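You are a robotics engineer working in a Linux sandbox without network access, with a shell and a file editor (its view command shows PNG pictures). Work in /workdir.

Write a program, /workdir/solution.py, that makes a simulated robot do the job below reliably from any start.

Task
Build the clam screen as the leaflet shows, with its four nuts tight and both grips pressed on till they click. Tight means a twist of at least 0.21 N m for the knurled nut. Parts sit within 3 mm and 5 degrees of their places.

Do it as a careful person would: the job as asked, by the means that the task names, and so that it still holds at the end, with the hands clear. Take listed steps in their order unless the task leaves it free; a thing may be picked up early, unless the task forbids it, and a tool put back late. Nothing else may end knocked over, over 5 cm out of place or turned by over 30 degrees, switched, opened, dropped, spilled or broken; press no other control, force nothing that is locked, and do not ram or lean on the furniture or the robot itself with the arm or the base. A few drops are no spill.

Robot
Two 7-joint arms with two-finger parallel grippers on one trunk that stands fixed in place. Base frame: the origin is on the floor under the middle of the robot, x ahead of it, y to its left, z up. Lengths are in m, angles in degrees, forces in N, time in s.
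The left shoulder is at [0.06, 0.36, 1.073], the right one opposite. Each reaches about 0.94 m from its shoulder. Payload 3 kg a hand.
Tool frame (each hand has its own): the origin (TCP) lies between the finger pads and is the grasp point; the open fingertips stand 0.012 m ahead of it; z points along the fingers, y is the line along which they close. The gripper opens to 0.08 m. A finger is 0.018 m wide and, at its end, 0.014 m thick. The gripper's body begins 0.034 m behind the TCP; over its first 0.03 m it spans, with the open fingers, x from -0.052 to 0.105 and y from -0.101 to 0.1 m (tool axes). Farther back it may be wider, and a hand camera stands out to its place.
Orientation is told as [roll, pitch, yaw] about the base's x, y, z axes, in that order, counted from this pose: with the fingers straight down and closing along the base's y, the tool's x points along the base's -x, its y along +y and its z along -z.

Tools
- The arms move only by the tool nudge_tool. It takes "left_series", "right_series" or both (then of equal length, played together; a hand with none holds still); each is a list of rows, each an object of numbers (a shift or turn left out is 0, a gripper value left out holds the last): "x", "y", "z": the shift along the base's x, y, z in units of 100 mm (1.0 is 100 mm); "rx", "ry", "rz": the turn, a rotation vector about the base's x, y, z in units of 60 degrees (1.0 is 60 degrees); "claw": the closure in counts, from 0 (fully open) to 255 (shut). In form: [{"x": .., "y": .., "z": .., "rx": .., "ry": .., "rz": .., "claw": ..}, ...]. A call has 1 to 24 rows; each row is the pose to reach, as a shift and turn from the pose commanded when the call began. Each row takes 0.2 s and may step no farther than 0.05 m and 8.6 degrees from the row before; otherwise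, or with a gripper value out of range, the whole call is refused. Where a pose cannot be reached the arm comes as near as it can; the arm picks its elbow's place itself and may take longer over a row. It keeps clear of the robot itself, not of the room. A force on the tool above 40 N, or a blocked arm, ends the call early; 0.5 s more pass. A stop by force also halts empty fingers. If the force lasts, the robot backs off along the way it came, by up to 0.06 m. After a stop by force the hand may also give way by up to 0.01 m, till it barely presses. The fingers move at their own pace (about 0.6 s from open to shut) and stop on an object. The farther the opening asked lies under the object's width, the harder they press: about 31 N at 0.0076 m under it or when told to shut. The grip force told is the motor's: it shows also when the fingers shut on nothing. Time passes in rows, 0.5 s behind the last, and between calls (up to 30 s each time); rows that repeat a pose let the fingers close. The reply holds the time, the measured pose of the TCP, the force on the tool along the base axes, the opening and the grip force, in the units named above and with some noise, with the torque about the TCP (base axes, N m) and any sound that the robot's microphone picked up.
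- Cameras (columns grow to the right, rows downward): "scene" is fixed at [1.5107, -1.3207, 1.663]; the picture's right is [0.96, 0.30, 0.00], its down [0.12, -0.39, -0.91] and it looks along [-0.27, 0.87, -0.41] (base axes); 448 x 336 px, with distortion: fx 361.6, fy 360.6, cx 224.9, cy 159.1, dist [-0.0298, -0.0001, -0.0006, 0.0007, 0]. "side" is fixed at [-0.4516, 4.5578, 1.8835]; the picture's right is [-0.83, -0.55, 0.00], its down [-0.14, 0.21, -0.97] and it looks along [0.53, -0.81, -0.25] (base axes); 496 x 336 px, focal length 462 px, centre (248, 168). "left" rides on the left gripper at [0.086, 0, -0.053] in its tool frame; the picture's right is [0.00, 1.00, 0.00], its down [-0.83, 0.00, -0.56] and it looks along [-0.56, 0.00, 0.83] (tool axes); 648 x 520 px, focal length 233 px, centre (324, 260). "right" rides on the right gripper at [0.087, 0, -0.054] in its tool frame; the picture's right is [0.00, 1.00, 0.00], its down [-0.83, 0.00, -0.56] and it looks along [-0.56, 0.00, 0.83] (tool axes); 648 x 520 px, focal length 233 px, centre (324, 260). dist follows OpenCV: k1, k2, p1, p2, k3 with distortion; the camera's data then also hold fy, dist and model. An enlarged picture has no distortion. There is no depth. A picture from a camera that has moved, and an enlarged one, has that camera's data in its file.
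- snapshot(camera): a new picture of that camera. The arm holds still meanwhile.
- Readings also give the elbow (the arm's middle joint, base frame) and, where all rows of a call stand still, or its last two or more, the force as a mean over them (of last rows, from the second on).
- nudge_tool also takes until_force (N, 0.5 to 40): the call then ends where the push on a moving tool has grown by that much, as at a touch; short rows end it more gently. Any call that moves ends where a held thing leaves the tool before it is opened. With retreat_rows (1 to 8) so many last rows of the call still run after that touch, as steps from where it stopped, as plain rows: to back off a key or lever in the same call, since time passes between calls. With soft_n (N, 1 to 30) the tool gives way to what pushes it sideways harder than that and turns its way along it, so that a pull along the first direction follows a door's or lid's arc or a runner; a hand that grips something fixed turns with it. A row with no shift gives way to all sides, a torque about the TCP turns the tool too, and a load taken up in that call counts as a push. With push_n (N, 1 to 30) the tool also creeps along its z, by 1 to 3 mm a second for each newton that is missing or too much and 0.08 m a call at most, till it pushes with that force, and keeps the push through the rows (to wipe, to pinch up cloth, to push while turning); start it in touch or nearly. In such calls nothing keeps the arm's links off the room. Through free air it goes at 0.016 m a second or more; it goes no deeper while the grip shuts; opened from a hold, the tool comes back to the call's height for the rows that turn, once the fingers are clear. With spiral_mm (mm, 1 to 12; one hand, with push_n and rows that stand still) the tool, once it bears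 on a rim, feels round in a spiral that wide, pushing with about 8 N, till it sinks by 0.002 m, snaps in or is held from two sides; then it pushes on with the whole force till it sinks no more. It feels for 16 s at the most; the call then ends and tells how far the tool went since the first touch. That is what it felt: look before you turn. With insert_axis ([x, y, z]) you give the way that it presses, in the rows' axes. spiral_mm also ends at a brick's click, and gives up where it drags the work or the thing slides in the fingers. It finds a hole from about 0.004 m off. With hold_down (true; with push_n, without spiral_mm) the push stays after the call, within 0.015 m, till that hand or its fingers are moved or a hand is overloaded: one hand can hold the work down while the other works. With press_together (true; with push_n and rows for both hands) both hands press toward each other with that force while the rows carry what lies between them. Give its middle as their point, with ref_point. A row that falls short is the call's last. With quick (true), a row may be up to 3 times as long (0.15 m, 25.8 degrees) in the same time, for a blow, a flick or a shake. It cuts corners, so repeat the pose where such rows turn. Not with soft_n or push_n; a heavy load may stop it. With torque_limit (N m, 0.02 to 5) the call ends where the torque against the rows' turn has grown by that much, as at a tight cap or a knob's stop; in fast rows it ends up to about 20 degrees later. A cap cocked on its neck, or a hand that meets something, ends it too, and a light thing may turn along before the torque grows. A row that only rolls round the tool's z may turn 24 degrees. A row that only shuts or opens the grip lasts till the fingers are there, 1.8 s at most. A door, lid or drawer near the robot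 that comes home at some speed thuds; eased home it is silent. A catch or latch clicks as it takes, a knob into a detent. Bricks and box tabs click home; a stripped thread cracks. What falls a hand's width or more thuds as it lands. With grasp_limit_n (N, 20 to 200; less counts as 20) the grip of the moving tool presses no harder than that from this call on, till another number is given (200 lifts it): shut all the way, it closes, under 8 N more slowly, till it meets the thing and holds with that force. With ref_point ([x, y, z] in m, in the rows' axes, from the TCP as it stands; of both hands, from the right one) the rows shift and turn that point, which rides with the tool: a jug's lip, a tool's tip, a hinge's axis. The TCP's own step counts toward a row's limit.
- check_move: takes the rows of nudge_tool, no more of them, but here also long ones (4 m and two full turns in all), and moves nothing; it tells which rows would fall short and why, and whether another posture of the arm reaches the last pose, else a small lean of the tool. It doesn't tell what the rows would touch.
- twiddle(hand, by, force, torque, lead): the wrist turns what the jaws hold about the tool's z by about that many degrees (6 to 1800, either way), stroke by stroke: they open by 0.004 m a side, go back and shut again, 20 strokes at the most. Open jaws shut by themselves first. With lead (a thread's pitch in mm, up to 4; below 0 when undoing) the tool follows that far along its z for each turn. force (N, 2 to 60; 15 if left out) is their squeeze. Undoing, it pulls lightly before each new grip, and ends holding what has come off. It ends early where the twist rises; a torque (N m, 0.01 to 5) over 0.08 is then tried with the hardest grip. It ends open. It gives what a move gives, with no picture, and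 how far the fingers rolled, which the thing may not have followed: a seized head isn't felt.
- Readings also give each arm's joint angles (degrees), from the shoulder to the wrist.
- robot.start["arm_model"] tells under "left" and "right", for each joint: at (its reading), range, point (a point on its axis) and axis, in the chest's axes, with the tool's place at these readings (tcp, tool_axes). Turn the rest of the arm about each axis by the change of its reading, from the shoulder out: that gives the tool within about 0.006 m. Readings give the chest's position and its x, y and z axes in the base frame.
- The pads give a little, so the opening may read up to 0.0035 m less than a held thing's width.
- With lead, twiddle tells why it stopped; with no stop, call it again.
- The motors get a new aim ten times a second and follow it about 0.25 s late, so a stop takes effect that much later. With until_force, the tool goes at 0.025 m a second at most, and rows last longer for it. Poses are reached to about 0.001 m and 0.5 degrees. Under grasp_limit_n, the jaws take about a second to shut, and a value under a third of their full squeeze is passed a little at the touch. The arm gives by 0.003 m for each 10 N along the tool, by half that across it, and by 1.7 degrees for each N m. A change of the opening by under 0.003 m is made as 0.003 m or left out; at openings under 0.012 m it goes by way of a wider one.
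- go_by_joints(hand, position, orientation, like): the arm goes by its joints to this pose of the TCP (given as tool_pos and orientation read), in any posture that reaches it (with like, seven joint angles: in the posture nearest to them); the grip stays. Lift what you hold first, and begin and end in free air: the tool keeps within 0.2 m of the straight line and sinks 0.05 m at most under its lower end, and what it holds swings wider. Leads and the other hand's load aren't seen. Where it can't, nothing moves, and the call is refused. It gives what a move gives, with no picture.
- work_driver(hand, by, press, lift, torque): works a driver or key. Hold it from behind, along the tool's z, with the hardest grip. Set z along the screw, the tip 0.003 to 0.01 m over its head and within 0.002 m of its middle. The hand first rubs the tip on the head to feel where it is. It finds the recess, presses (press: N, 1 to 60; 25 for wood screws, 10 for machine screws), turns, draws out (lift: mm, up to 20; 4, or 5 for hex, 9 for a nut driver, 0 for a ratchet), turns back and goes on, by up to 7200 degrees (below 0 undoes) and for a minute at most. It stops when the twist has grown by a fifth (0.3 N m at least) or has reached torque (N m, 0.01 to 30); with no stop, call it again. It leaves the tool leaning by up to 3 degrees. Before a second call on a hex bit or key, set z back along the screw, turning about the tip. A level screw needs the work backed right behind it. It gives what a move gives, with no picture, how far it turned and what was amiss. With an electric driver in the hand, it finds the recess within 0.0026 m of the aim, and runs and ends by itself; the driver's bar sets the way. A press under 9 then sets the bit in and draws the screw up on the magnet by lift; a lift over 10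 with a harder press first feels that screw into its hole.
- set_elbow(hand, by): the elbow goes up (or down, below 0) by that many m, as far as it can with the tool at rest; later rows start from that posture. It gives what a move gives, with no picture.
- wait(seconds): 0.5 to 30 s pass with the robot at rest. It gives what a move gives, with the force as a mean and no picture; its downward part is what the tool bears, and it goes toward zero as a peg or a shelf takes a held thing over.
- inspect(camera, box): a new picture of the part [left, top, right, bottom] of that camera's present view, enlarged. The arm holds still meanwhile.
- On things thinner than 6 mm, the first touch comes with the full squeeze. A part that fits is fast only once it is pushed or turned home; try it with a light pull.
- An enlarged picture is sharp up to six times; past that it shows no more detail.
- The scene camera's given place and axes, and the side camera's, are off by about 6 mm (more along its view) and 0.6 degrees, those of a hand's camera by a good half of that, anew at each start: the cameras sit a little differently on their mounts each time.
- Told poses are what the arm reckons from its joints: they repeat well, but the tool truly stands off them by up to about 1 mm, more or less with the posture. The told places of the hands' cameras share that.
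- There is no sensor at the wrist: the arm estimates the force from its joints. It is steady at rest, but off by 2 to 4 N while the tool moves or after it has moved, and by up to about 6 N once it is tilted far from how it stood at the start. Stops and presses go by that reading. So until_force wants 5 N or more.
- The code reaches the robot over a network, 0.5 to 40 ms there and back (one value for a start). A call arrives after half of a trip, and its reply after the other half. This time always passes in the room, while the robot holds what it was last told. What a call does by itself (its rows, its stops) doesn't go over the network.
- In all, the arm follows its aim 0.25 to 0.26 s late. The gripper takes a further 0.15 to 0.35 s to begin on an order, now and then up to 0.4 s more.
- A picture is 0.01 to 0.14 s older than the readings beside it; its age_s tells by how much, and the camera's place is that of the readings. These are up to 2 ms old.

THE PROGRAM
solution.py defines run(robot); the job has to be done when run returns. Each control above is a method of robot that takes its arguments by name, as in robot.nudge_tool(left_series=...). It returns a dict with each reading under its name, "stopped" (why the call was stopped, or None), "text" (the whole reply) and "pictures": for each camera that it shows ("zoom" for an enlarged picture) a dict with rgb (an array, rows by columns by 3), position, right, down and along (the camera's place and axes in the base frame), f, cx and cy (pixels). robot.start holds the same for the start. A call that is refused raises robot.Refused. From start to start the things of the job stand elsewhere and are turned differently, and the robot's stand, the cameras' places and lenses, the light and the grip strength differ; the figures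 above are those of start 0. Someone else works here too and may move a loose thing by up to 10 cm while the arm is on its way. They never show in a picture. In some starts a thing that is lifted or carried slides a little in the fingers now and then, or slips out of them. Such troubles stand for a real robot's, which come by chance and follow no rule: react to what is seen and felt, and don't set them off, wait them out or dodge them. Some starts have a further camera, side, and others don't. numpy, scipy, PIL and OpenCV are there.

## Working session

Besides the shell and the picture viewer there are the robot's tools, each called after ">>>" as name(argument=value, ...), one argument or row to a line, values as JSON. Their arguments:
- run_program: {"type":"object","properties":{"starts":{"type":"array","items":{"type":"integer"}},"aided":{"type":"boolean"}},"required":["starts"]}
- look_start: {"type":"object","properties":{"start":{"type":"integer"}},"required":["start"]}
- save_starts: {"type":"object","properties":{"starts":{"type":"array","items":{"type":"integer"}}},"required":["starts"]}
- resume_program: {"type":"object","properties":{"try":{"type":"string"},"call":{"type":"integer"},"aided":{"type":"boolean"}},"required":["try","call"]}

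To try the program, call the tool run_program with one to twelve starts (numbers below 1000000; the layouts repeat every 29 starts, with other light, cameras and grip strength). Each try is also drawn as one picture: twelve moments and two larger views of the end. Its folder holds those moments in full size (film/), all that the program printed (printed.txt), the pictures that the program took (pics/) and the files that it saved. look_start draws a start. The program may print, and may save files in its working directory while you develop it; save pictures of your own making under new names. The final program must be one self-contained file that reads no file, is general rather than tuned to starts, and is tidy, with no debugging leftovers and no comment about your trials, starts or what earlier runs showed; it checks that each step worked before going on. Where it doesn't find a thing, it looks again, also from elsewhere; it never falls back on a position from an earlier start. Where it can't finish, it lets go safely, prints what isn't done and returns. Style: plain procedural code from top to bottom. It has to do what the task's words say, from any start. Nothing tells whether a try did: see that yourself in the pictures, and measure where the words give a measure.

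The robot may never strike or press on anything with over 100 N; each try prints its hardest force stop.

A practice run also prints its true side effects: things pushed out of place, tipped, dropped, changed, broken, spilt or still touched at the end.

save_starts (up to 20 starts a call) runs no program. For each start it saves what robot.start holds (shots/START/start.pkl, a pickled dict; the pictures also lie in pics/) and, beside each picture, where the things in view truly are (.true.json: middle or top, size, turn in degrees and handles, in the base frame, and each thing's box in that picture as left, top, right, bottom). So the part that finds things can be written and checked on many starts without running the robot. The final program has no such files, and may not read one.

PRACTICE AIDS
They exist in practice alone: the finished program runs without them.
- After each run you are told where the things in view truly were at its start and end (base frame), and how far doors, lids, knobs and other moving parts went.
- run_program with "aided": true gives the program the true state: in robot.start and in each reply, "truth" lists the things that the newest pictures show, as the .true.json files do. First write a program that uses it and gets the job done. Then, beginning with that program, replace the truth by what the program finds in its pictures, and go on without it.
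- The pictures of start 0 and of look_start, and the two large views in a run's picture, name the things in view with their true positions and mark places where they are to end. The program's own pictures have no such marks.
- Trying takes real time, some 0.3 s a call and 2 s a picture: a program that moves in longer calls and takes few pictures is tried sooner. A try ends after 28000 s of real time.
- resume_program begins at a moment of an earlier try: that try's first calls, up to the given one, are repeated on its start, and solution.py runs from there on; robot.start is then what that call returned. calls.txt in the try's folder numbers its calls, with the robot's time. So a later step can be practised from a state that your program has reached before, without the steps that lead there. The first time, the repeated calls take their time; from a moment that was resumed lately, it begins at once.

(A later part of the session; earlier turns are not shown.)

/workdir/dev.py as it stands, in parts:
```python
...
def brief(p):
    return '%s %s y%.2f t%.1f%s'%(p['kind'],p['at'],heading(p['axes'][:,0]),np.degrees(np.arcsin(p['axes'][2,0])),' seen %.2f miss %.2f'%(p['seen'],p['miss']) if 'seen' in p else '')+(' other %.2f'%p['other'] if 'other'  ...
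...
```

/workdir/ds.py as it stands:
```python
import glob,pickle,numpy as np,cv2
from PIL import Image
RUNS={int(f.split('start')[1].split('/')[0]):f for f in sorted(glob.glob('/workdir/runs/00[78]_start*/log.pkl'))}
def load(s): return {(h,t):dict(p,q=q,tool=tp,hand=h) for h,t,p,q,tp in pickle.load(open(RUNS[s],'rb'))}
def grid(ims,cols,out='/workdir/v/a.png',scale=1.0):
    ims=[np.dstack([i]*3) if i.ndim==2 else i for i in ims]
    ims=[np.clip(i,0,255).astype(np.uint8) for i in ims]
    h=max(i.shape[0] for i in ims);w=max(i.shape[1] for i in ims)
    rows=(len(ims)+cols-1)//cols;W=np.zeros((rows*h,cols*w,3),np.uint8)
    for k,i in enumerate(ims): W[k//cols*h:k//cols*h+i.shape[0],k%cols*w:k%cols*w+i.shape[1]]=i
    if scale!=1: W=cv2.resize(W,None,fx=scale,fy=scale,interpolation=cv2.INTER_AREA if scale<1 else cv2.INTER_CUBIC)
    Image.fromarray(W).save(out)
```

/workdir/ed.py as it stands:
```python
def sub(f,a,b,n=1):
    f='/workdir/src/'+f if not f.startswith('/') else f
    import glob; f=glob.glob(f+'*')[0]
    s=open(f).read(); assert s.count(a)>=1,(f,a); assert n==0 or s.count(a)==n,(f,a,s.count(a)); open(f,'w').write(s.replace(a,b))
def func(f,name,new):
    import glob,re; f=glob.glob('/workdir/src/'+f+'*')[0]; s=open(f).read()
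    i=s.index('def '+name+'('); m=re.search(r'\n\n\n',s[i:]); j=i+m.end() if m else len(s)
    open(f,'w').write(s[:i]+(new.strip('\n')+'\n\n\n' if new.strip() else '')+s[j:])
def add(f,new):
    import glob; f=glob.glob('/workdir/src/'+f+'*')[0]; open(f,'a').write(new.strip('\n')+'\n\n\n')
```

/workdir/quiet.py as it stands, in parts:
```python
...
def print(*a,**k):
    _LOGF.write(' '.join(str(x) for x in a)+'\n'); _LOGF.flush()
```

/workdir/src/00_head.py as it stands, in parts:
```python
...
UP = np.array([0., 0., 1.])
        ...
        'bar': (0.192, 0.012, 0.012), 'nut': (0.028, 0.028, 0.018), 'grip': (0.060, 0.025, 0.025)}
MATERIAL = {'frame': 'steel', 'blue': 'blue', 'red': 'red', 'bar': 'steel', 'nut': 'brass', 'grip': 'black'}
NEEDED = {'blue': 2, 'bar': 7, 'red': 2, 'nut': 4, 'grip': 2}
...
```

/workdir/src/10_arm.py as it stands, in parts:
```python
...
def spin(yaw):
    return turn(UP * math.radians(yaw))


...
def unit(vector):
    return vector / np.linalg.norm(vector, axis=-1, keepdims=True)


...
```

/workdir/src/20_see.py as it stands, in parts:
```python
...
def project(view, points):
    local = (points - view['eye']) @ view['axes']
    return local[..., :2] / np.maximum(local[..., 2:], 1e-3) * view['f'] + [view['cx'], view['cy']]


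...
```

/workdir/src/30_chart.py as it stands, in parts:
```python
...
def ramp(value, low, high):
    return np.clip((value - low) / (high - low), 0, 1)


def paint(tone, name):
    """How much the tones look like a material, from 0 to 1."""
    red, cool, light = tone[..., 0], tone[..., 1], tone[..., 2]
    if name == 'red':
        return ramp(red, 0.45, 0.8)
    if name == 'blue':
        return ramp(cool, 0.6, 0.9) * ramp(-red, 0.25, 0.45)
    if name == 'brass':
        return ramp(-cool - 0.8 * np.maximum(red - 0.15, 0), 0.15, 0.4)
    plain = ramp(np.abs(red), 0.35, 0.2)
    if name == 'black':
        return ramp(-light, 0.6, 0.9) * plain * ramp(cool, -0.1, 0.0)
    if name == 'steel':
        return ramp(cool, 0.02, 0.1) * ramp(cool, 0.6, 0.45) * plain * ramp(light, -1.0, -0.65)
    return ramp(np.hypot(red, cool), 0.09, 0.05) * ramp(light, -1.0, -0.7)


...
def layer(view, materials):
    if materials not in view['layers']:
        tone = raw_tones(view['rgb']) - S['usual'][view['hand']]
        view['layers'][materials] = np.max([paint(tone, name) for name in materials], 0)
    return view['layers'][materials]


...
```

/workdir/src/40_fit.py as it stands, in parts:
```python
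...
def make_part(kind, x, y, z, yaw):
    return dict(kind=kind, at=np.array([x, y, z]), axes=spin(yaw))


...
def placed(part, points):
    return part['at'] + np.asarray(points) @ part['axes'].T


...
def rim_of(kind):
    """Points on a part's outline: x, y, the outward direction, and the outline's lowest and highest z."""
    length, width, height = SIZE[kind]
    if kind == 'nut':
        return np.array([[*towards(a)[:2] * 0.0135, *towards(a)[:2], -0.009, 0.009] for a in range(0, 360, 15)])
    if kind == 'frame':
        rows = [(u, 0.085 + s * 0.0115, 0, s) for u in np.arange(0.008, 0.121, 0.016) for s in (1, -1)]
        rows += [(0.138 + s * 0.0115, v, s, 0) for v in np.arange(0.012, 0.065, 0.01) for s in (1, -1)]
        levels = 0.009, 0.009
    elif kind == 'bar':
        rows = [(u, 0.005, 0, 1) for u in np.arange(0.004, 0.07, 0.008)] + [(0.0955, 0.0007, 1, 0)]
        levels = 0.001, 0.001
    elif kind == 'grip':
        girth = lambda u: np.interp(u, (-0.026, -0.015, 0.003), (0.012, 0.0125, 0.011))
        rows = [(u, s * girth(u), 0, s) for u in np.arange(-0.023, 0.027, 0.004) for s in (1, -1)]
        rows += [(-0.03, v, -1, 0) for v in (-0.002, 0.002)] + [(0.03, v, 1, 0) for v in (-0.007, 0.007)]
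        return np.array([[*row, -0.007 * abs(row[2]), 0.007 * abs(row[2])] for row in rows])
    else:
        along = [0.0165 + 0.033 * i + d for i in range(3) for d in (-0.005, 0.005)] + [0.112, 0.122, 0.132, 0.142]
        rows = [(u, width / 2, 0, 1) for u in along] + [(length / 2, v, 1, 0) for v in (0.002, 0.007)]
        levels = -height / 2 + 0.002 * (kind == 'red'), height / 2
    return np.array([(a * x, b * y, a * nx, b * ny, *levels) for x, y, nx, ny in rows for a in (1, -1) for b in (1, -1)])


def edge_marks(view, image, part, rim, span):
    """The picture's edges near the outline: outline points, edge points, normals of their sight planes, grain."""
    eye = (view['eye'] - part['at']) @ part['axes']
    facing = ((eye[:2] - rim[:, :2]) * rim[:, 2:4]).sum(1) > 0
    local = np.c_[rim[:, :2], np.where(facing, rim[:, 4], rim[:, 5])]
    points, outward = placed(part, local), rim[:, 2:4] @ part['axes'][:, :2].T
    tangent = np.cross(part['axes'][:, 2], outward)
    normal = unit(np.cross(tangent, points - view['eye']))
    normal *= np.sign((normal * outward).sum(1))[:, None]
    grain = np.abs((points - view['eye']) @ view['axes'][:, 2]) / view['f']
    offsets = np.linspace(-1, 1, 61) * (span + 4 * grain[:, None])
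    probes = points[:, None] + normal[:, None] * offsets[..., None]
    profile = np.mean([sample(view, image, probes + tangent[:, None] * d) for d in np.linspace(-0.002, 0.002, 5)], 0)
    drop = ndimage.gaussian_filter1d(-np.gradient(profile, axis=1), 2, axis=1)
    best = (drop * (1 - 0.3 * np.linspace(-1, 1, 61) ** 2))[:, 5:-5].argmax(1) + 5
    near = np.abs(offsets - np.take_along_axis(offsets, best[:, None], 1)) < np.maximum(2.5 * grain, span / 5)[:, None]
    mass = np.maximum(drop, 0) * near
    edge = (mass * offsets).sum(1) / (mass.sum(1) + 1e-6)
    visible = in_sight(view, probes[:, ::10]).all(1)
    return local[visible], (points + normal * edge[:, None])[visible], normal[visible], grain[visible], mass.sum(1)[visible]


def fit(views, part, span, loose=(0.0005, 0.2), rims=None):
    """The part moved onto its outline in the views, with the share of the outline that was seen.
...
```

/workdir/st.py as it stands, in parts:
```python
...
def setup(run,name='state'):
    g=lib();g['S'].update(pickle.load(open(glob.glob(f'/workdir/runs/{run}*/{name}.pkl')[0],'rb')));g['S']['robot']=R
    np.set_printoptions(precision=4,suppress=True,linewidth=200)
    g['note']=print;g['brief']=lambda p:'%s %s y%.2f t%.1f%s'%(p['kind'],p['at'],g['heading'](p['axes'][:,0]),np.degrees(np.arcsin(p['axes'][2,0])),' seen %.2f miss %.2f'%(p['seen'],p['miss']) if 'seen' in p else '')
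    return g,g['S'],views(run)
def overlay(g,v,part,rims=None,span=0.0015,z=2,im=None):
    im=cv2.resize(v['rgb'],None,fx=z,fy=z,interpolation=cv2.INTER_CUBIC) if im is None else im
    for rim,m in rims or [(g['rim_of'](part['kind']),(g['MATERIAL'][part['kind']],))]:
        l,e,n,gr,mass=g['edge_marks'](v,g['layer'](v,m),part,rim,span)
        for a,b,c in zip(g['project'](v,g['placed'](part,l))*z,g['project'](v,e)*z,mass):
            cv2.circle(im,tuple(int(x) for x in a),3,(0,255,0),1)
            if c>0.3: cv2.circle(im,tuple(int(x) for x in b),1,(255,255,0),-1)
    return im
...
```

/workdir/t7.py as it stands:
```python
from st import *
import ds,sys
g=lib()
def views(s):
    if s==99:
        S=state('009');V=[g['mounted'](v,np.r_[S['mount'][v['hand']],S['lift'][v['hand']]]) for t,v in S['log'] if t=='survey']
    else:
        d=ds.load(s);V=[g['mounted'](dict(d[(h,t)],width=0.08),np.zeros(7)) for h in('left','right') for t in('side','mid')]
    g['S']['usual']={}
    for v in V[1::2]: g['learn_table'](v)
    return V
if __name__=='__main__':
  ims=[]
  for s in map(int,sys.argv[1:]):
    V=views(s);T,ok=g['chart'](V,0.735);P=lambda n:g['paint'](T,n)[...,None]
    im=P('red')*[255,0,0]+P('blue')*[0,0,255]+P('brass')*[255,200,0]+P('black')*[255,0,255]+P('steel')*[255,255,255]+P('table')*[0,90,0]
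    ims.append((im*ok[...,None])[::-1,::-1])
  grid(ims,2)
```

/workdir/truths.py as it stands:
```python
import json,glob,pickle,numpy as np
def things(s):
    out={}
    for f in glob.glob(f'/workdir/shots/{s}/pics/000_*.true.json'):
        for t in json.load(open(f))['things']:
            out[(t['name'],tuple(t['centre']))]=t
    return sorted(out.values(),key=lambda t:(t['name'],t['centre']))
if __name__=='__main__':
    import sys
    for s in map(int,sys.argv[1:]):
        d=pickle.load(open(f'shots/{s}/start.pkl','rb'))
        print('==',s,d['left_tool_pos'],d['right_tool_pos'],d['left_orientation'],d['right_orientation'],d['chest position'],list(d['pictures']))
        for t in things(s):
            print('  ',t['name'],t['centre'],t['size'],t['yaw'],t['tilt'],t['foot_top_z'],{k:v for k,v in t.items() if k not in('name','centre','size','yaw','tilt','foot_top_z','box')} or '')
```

View /workdir/v/a.png

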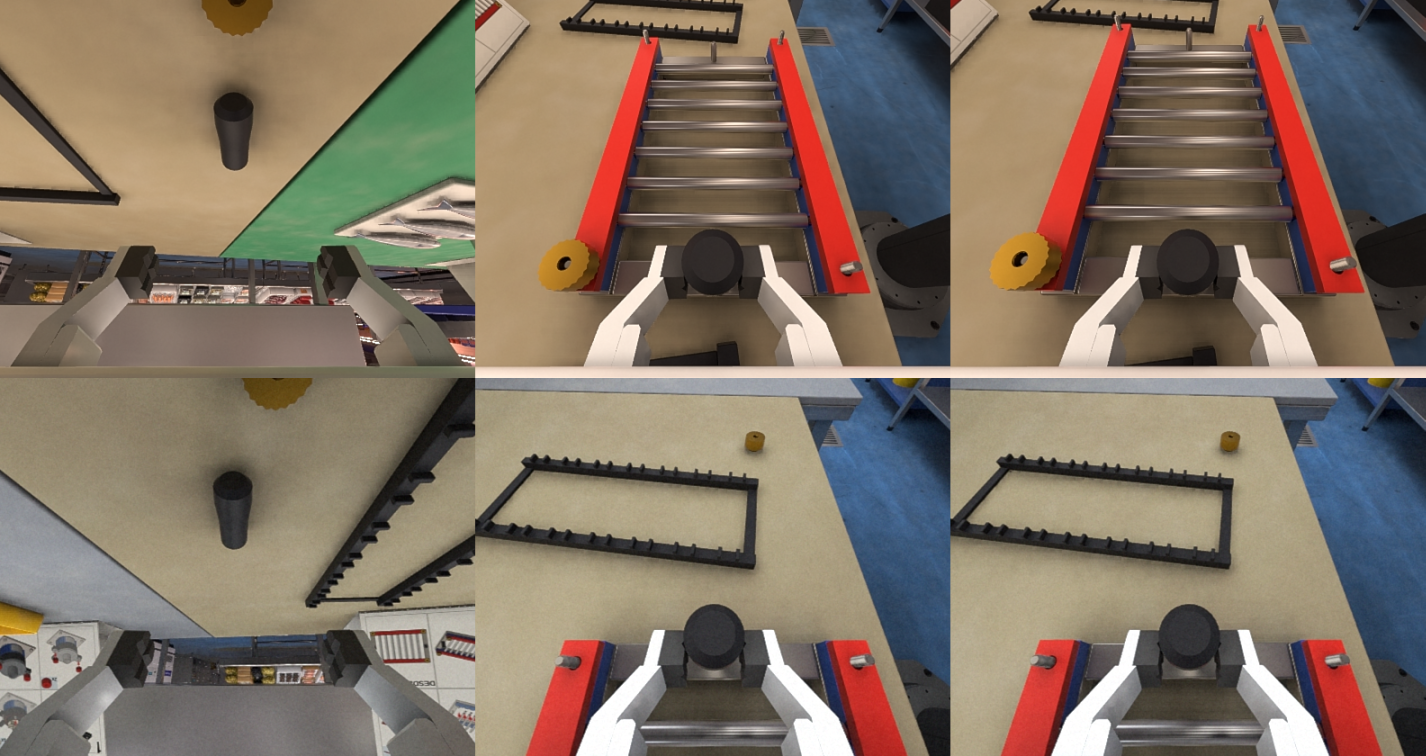

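```bash
cd /workdir && ls runs/016_start2/film; python3 -c "
from st import *
from PIL import Image
fs=sorted(glob.glob('runs/016_start2/film/*'))
ims=[np.array(Image.open(f).convert('RGB')) for f in fs];print(ims[0].shape)
grid([i[100:336,40:380] if i.shape[0]<400 else i for i in ims[-4:]],2,scale=1.6)"; grep -n "" runs/016_start2/calls.txt | tail -22 | cut -d: -f2 | tr '\n' ';'
```

```text
00_560s.png
01_624s.png
02_624s.png
03_685s.png
04_685s.png
05_748s.png
06_748s.png
07_790s.png
08_790s.png
09_833s.png
10_833s.png
11_853s.png
(400, 640, 3)
405 822.6 s nudge_tool;406 824.7 s nudge_tool;407 826.4 s nudge_tool;408 828.1 s nudge_tool;409 832.8 s nudge_tool;410 834.5 s nudge_tool;411 834.5 s snapshot;412 836.2 s nudge_tool;413 836.2 s snapshot;414 837.5 s nudge_tool;415 837.5 s snapshot;416 839.2 s nudge_tool;417 839.3 s snapshot;418 840.6 s nudge_tool;419 843.4 s nudge_tool;420 843.4 s snapshot;421 847.1 s nudge_tool;422 847.2 s snapshot;423 850.1 s nudge_tool;424 850.1 s snapshot;425 851.6 s nudge_tool;426 852.6 s wait;
```

View /workdir/v/a.png

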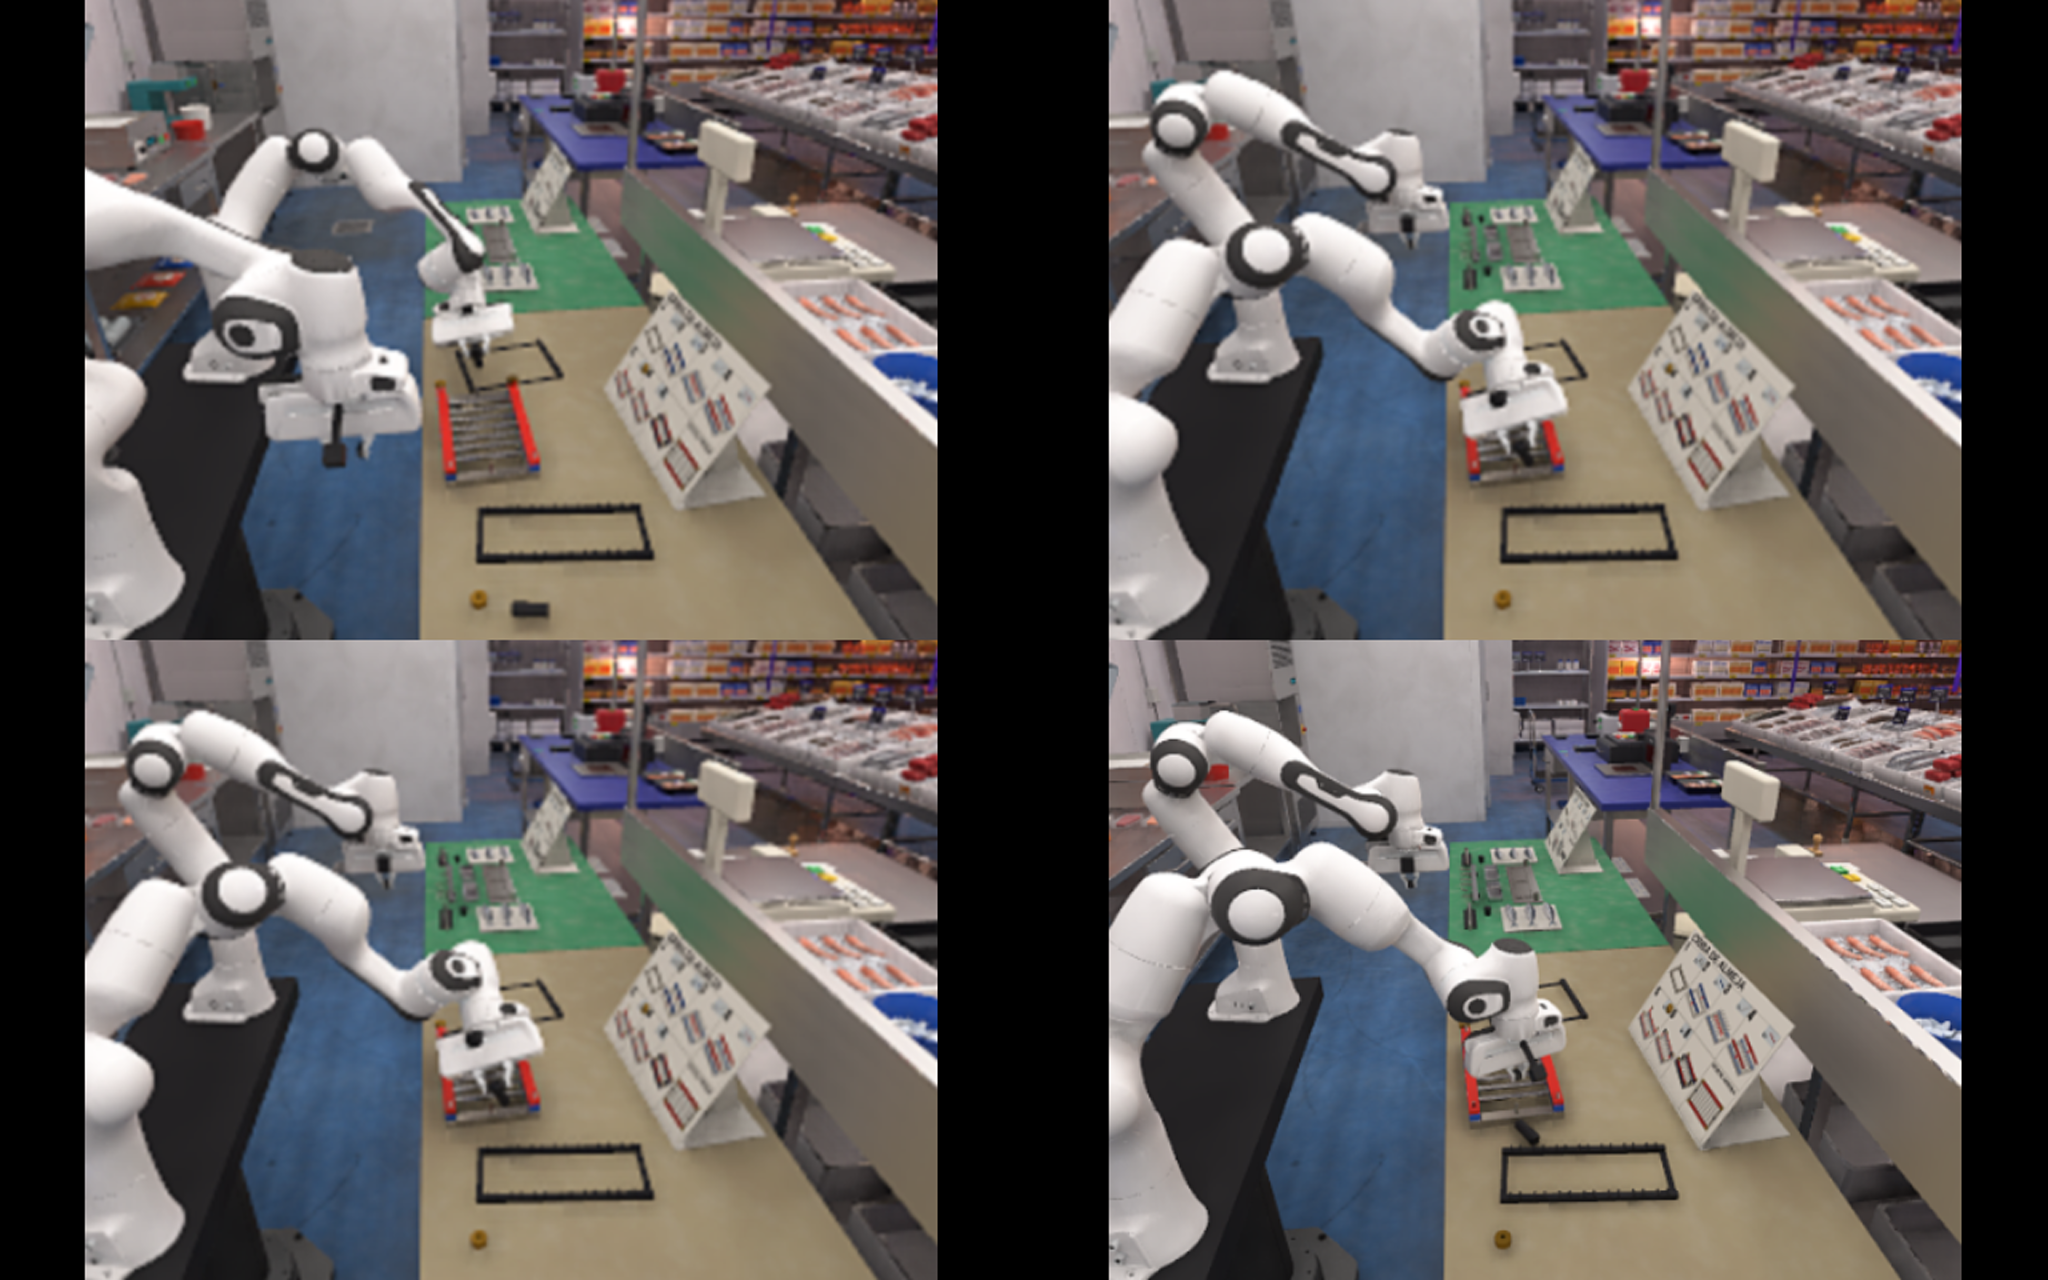

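```bash
cd /workdir && cat > t15.py <<'EOF'
from st import *
ims=[]
for run,idx,tr in (('016',(0,1),(0.690,0.519,14.8)),('016',(7,8),(0.695,-0.457,-8.3)),('012',(19,20),(0.604,0.030,154)),('012',(25,26),(0.591,-0.104,93))):
    g,S,V=setup(run);globals().update({k:x for k,x in g.items() if k not in('S',)})
    A=[V[i] for i in idx];P=make_part('grip',tr[0],tr[1],0.732,tr[2])
    for lo in (0.001,0.00002):
        print(run,[brief(fit(A,dict(P,axes=P['axes']@spin(y)),0.005,(lo,0.01))) for y in (0,180)])
    f=fit(A,P,0.005,(0.00002,0.01))
    for v in A:
        c=(project(v,f['at'])*4).astype(int)
        v2=dict(v,rgb=np.clip(255*(v['rgb']/255.)**0.6,0,255).astype(np.uint8));layer(v,('black',));v2['layers']=v['layers']
        im=overlay(g,v2,f,z=4);ims.append(np.pad(im,((300,300),(300,300),(0,0)))[c[1]+300-230:c[1]+300+230,c[0]+300-170:c[0]+300+170])
grid(ims,4)
EOF
python3 t15.py
```

```text
016 ['grip [0.6927 0.5198 0.7313] y14.96 t-0.0 seen 0.68 miss 1.70', 'grip [0.6913 0.519  0.7352] y-169.23 t0.0 seen 0.52 miss 2.43']
016 ['grip [0.6921 0.5197 0.732 ] y14.85 t-0.0 seen 0.63 miss 1.78', 'grip [0.6941 0.5206 0.732 ] y-160.96 t-0.0 seen 0.52 miss 2.29']
016 ['grip [ 0.6932 -0.4564  0.7342] y-7.94 t-0.0 seen 0.65 miss 1.75', 'grip [ 0.6916 -0.457   0.7354] y168.03 t-0.0 seen 0.57 miss 2.30']
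016 ['grip [ 0.6953 -0.4569  0.732 ] y-8.30 t-0.0 seen 0.62 miss 1.85', 'grip [ 0.6979 -0.4567  0.732 ] y172.85 t-0.0 seen 0.38 miss 2.76']
012 ['grip [0.6047 0.0301 0.7335] y153.71 t0.0 seen 0.82 miss 1.11', 'grip [0.6052 0.0298 0.7306] y-24.19 t0.0 seen 0.63 miss 2.25']
012 ['grip [0.6055 0.0298 0.732 ] y153.70 t-0.0 seen 0.75 miss 1.56', 'grip [0.6047 0.0303 0.732 ] y-26.30 t-0.0 seen 0.58 miss 2.47']
012 ['grip [ 0.5854 -0.1027  0.7323] y90.02 t0.0 seen 0.47 miss 1.98', 'grip [ 0.5858 -0.1025  0.7325] y-94.79 t-0.0 seen 0.49 miss 1.77']
012 ['grip [ 0.5852 -0.1027  0.732 ] y90.02 t0.0 seen 0.47 miss 1.92', 'grip [ 0.5852 -0.1024  0.732 ] y-94.73 t-0.0 seen 0.47 miss 1.79']
```

View /workdir/v/a.png

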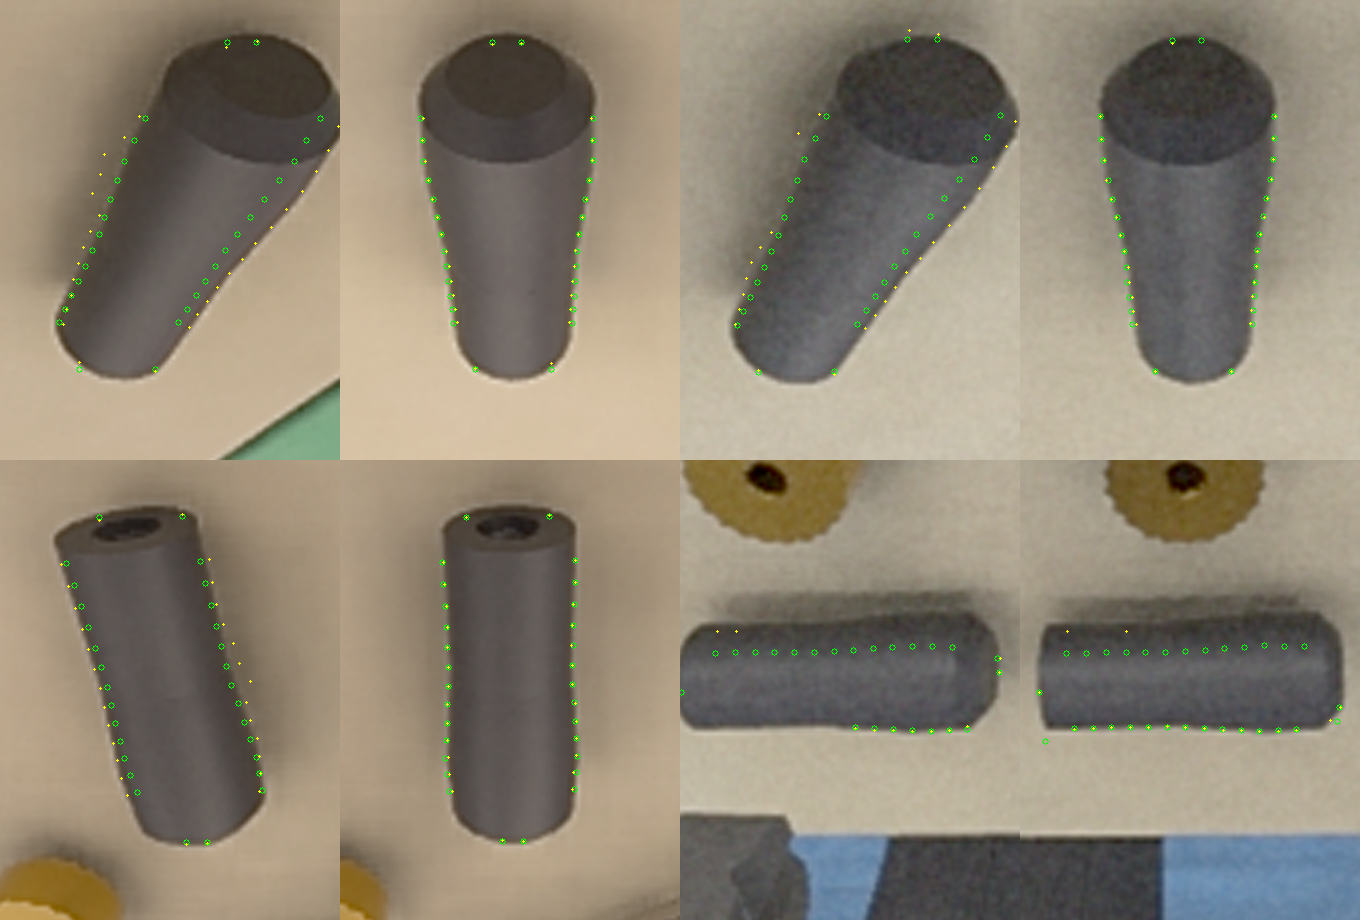

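```bash
cd /workdir && python3 - <<'EOF'
from ed import *
s=open('src/40_fit.py').read()
i=s.index("    elif kind == 'grip':");j=s.index("    else:\n        along")
open('src/40_fit.py','w').write(s[:i]+s[j:])
sub('40',"levels = 0.001, 0.001","levels = 0.0024, 0.0024")
sub('40',"def edge_marks(",'''def flat_outline(rim, eye):
    """Points of a rim as they bound the part from the eye, with the outline's direction and the outward one."""
    facing = ((eye[:2] - rim[:, :2]) * rim[:, 2:4]).sum(1) > 0
    outward = rim[:, 2:5] * [1, 1, 0]
    return np.c_[rim[:, :2], np.where(facing, rim[:, 4], rim[:, 5])], np.cross(UP, outward), outward


def grip_outline(eye):
    """The same for a grip, which is round."""
    axis, near = np.array([1., 0, 0]), unit(eye * [0, 1, 1])
    side = np.cross(axis, near)
    rows = []
    for u in np.arange(-0.024, 0.028, 0.004):
        radius = np.interp(u, (-0.026, -0.015, 0.003), (0.0125, 0.0125, 0.011))
        cos = min(radius / (eye @ near), 1)
        for outward in (near * cos + sign * side * math.sqrt(1 - cos ** 2) for sign in (1, -1)):
            rows.append((axis * u + outward * radius, axis, outward))
    for sign, circles in ((1, [(0.03, 0.011)]), (-1, [(-0.03, 0.0085), (-0.026, 0.0125)])):
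        for offset in np.linspace(-0.006, 0.006, 5):
            points = [axis * u + side * offset + near * half * math.sqrt(radius ** 2 - offset ** 2)
                      for u, radius in circles for half in (1, -1)]
            point = max(points, key=lambda p: sign * unit(p - eye)[0])
            rows.append((point, unit(np.cross(axis, point)), axis * sign))
    return np.array(rows).transpose(1, 0, 2)


def edge_marks(''')
s=open('src/40_fit.py').read()
i=s.index("    facing = ((eye[:2] - rim[:, :2]) * rim[:, 2:4]).sum(1) > 0\n    local");j=s.index("    normal = unit(np.cross(tangent")
open('src/40_fit.py','w').write(s[:i]+'''    local, tangent, outward = grip_outline(eye) if rim is None else flat_outline(rim, eye)
    points, tangent, outward = placed(part, local), tangent @ part['axes'].T, outward @ part['axes'].T
'''+s[j:])
sub('40',"""    if kind == 'nut':
        return""","""    if kind == 'grip':
        return None
    if kind == 'nut':
        return""")
sub('00',"'grip': 'black'","'grip': 'dark'")
sub('30',"    if name == 'steel':","""    if name == 'dark':
        return plain * (ramp(-light, 0.2, 1.4) + ramp(cool, -0.02, 0.25) * ramp(-light, 0.3, 0.6)) * 0.6
    if name == 'steel':""")
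EOF
sed -i 's/^    f=fit(A,P,0.005,(0.00002,0.01))/    f=fit(A,P,0.005,(0.00002,0.01))/; s/layer(v,(.black.,))/layer(v,("dark",))/' t15.py; python3 t15.py; cat t10.py | head -30
```

```text
016 ['grip [0.6904 0.5195 0.7323] y14.88 t-0.0 seen 0.93 miss 0.93', 'grip [0.6925 0.5211 0.7326] y-161.39 t0.0 seen 0.60 miss 2.20']
016 ['grip [0.6905 0.5195 0.732 ] y14.90 t-0.0 seen 0.92 miss 0.98', 'grip [0.6928 0.5213 0.732 ] y-162.26 t0.0 seen 0.58 miss 2.26']
016 ['grip [ 0.6955 -0.4568  0.7319] y-8.32 t-0.0 seen 0.94 miss 0.81', 'grip [ 0.6977 -0.4562  0.7321] y175.75 t0.0 seen 0.56 miss 2.13']
016 ['grip [ 0.6954 -0.4568  0.732 ] y-8.31 t-0.0 seen 0.94 miss 0.79', 'grip [ 0.6978 -0.4562  0.732 ] y175.91 t0.0 seen 0.58 miss 2.08']
012 ['grip [0.6049 0.0301 0.7323] y153.54 t0.0 seen 1.00 miss 0.27', 'grip [0.6042 0.0295 0.7308] y-24.05 t-0.0 seen 0.65 miss 2.18']
012 ['grip [0.605 0.03  0.732] y153.48 t-0.0 seen 1.00 miss 0.33', 'grip [0.6043 0.0297 0.732 ] y-22.69 t-0.0 seen 0.60 miss 2.06']
012 ['grip [ 0.5898 -0.1029  0.7316] y92.38 t0.0 seen 0.75 miss 1.30', 'grip [ 0.5896 -0.1024  0.7329] y-87.72 t-0.0 seen 0.73 miss 1.49']
012 ['grip [ 0.5902 -0.103   0.732 ] y92.61 t-0.0 seen 0.74 miss 1.27', 'grip [ 0.5901 -0.1024  0.732 ] y-92.63 t0.0 seen 0.74 miss 1.44']
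from t7 import *
import t7,cal0,time,pickle,os
from truths import things
from scipy.optimize import least_squares
def mounts(s):
    f=f'/workdir/v/mount{s}.pkl'
    if os.path.exists(f): return pickle.load(open(f,'rb'))
    d=ds.load(s);out={}
    for h in('left','right'):
        obs=[];pts=[]
        for tag in['c0','c1','c2','c3','c4','c5','frame']:
            v=cal0.cam(d[(h,tag)],np.zeros(6))
            for c,r in cal0.nuts(v):
                k=[i for i,p in enumerate(pts) if np.linalg.norm(p-c)<0.02]
                if not k: pts.append(c);k=[len(pts)-1]
                obs.append((tag,k[0],cal0.proj(v,c),np.linalg.norm(c-v['o'])))
        def fn(x):
            P=np.c_[x[7:].reshape(-1,2),np.full(len(pts),0.738+x[6])]
            V={t:cal0.cam(d[(h,t)],x[:6]) for t in set(o[0] for o in obs)}
            return np.concatenate([(cal0.proj(V[t],P[k])-uv)*dd/0.233 for t,k,uv,dd in obs]+[x[:3]/0.01*.3,x[3:6]/0.02*.3,x[6:7]/0.002*.3])
        out[h]=least_squares(fn,np.r_[np.zeros(7),np.array(pts)[:,:2].ravel()],loss='soft_l1',f_scale=0.3,x_scale=1e-3).x[:7]
    pickle.dump(out,open(f,'wb'));return out
def cviews(s,tags=('side','mid','frame')):
    if s==99: return views(99)
    d=ds.load(s);M=mounts(s)
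    V=[g['mounted'](dict(d[(h,t)],width=0.08),M[h]) for h in('left','right') for t in tags]
    views(s);return V
NAME={'frame':'screen frame','blue':'notched strip','red':'clamp strip','bar':'screen bar','nut':'knurled nut','grip':'hand grip'}
def err(p,T):
    c=[t for t in T if t['name']==NAME[p['kind']]];t=min(c,key=lambda t:np.linalg.norm(t['centre']-p['at']))
```

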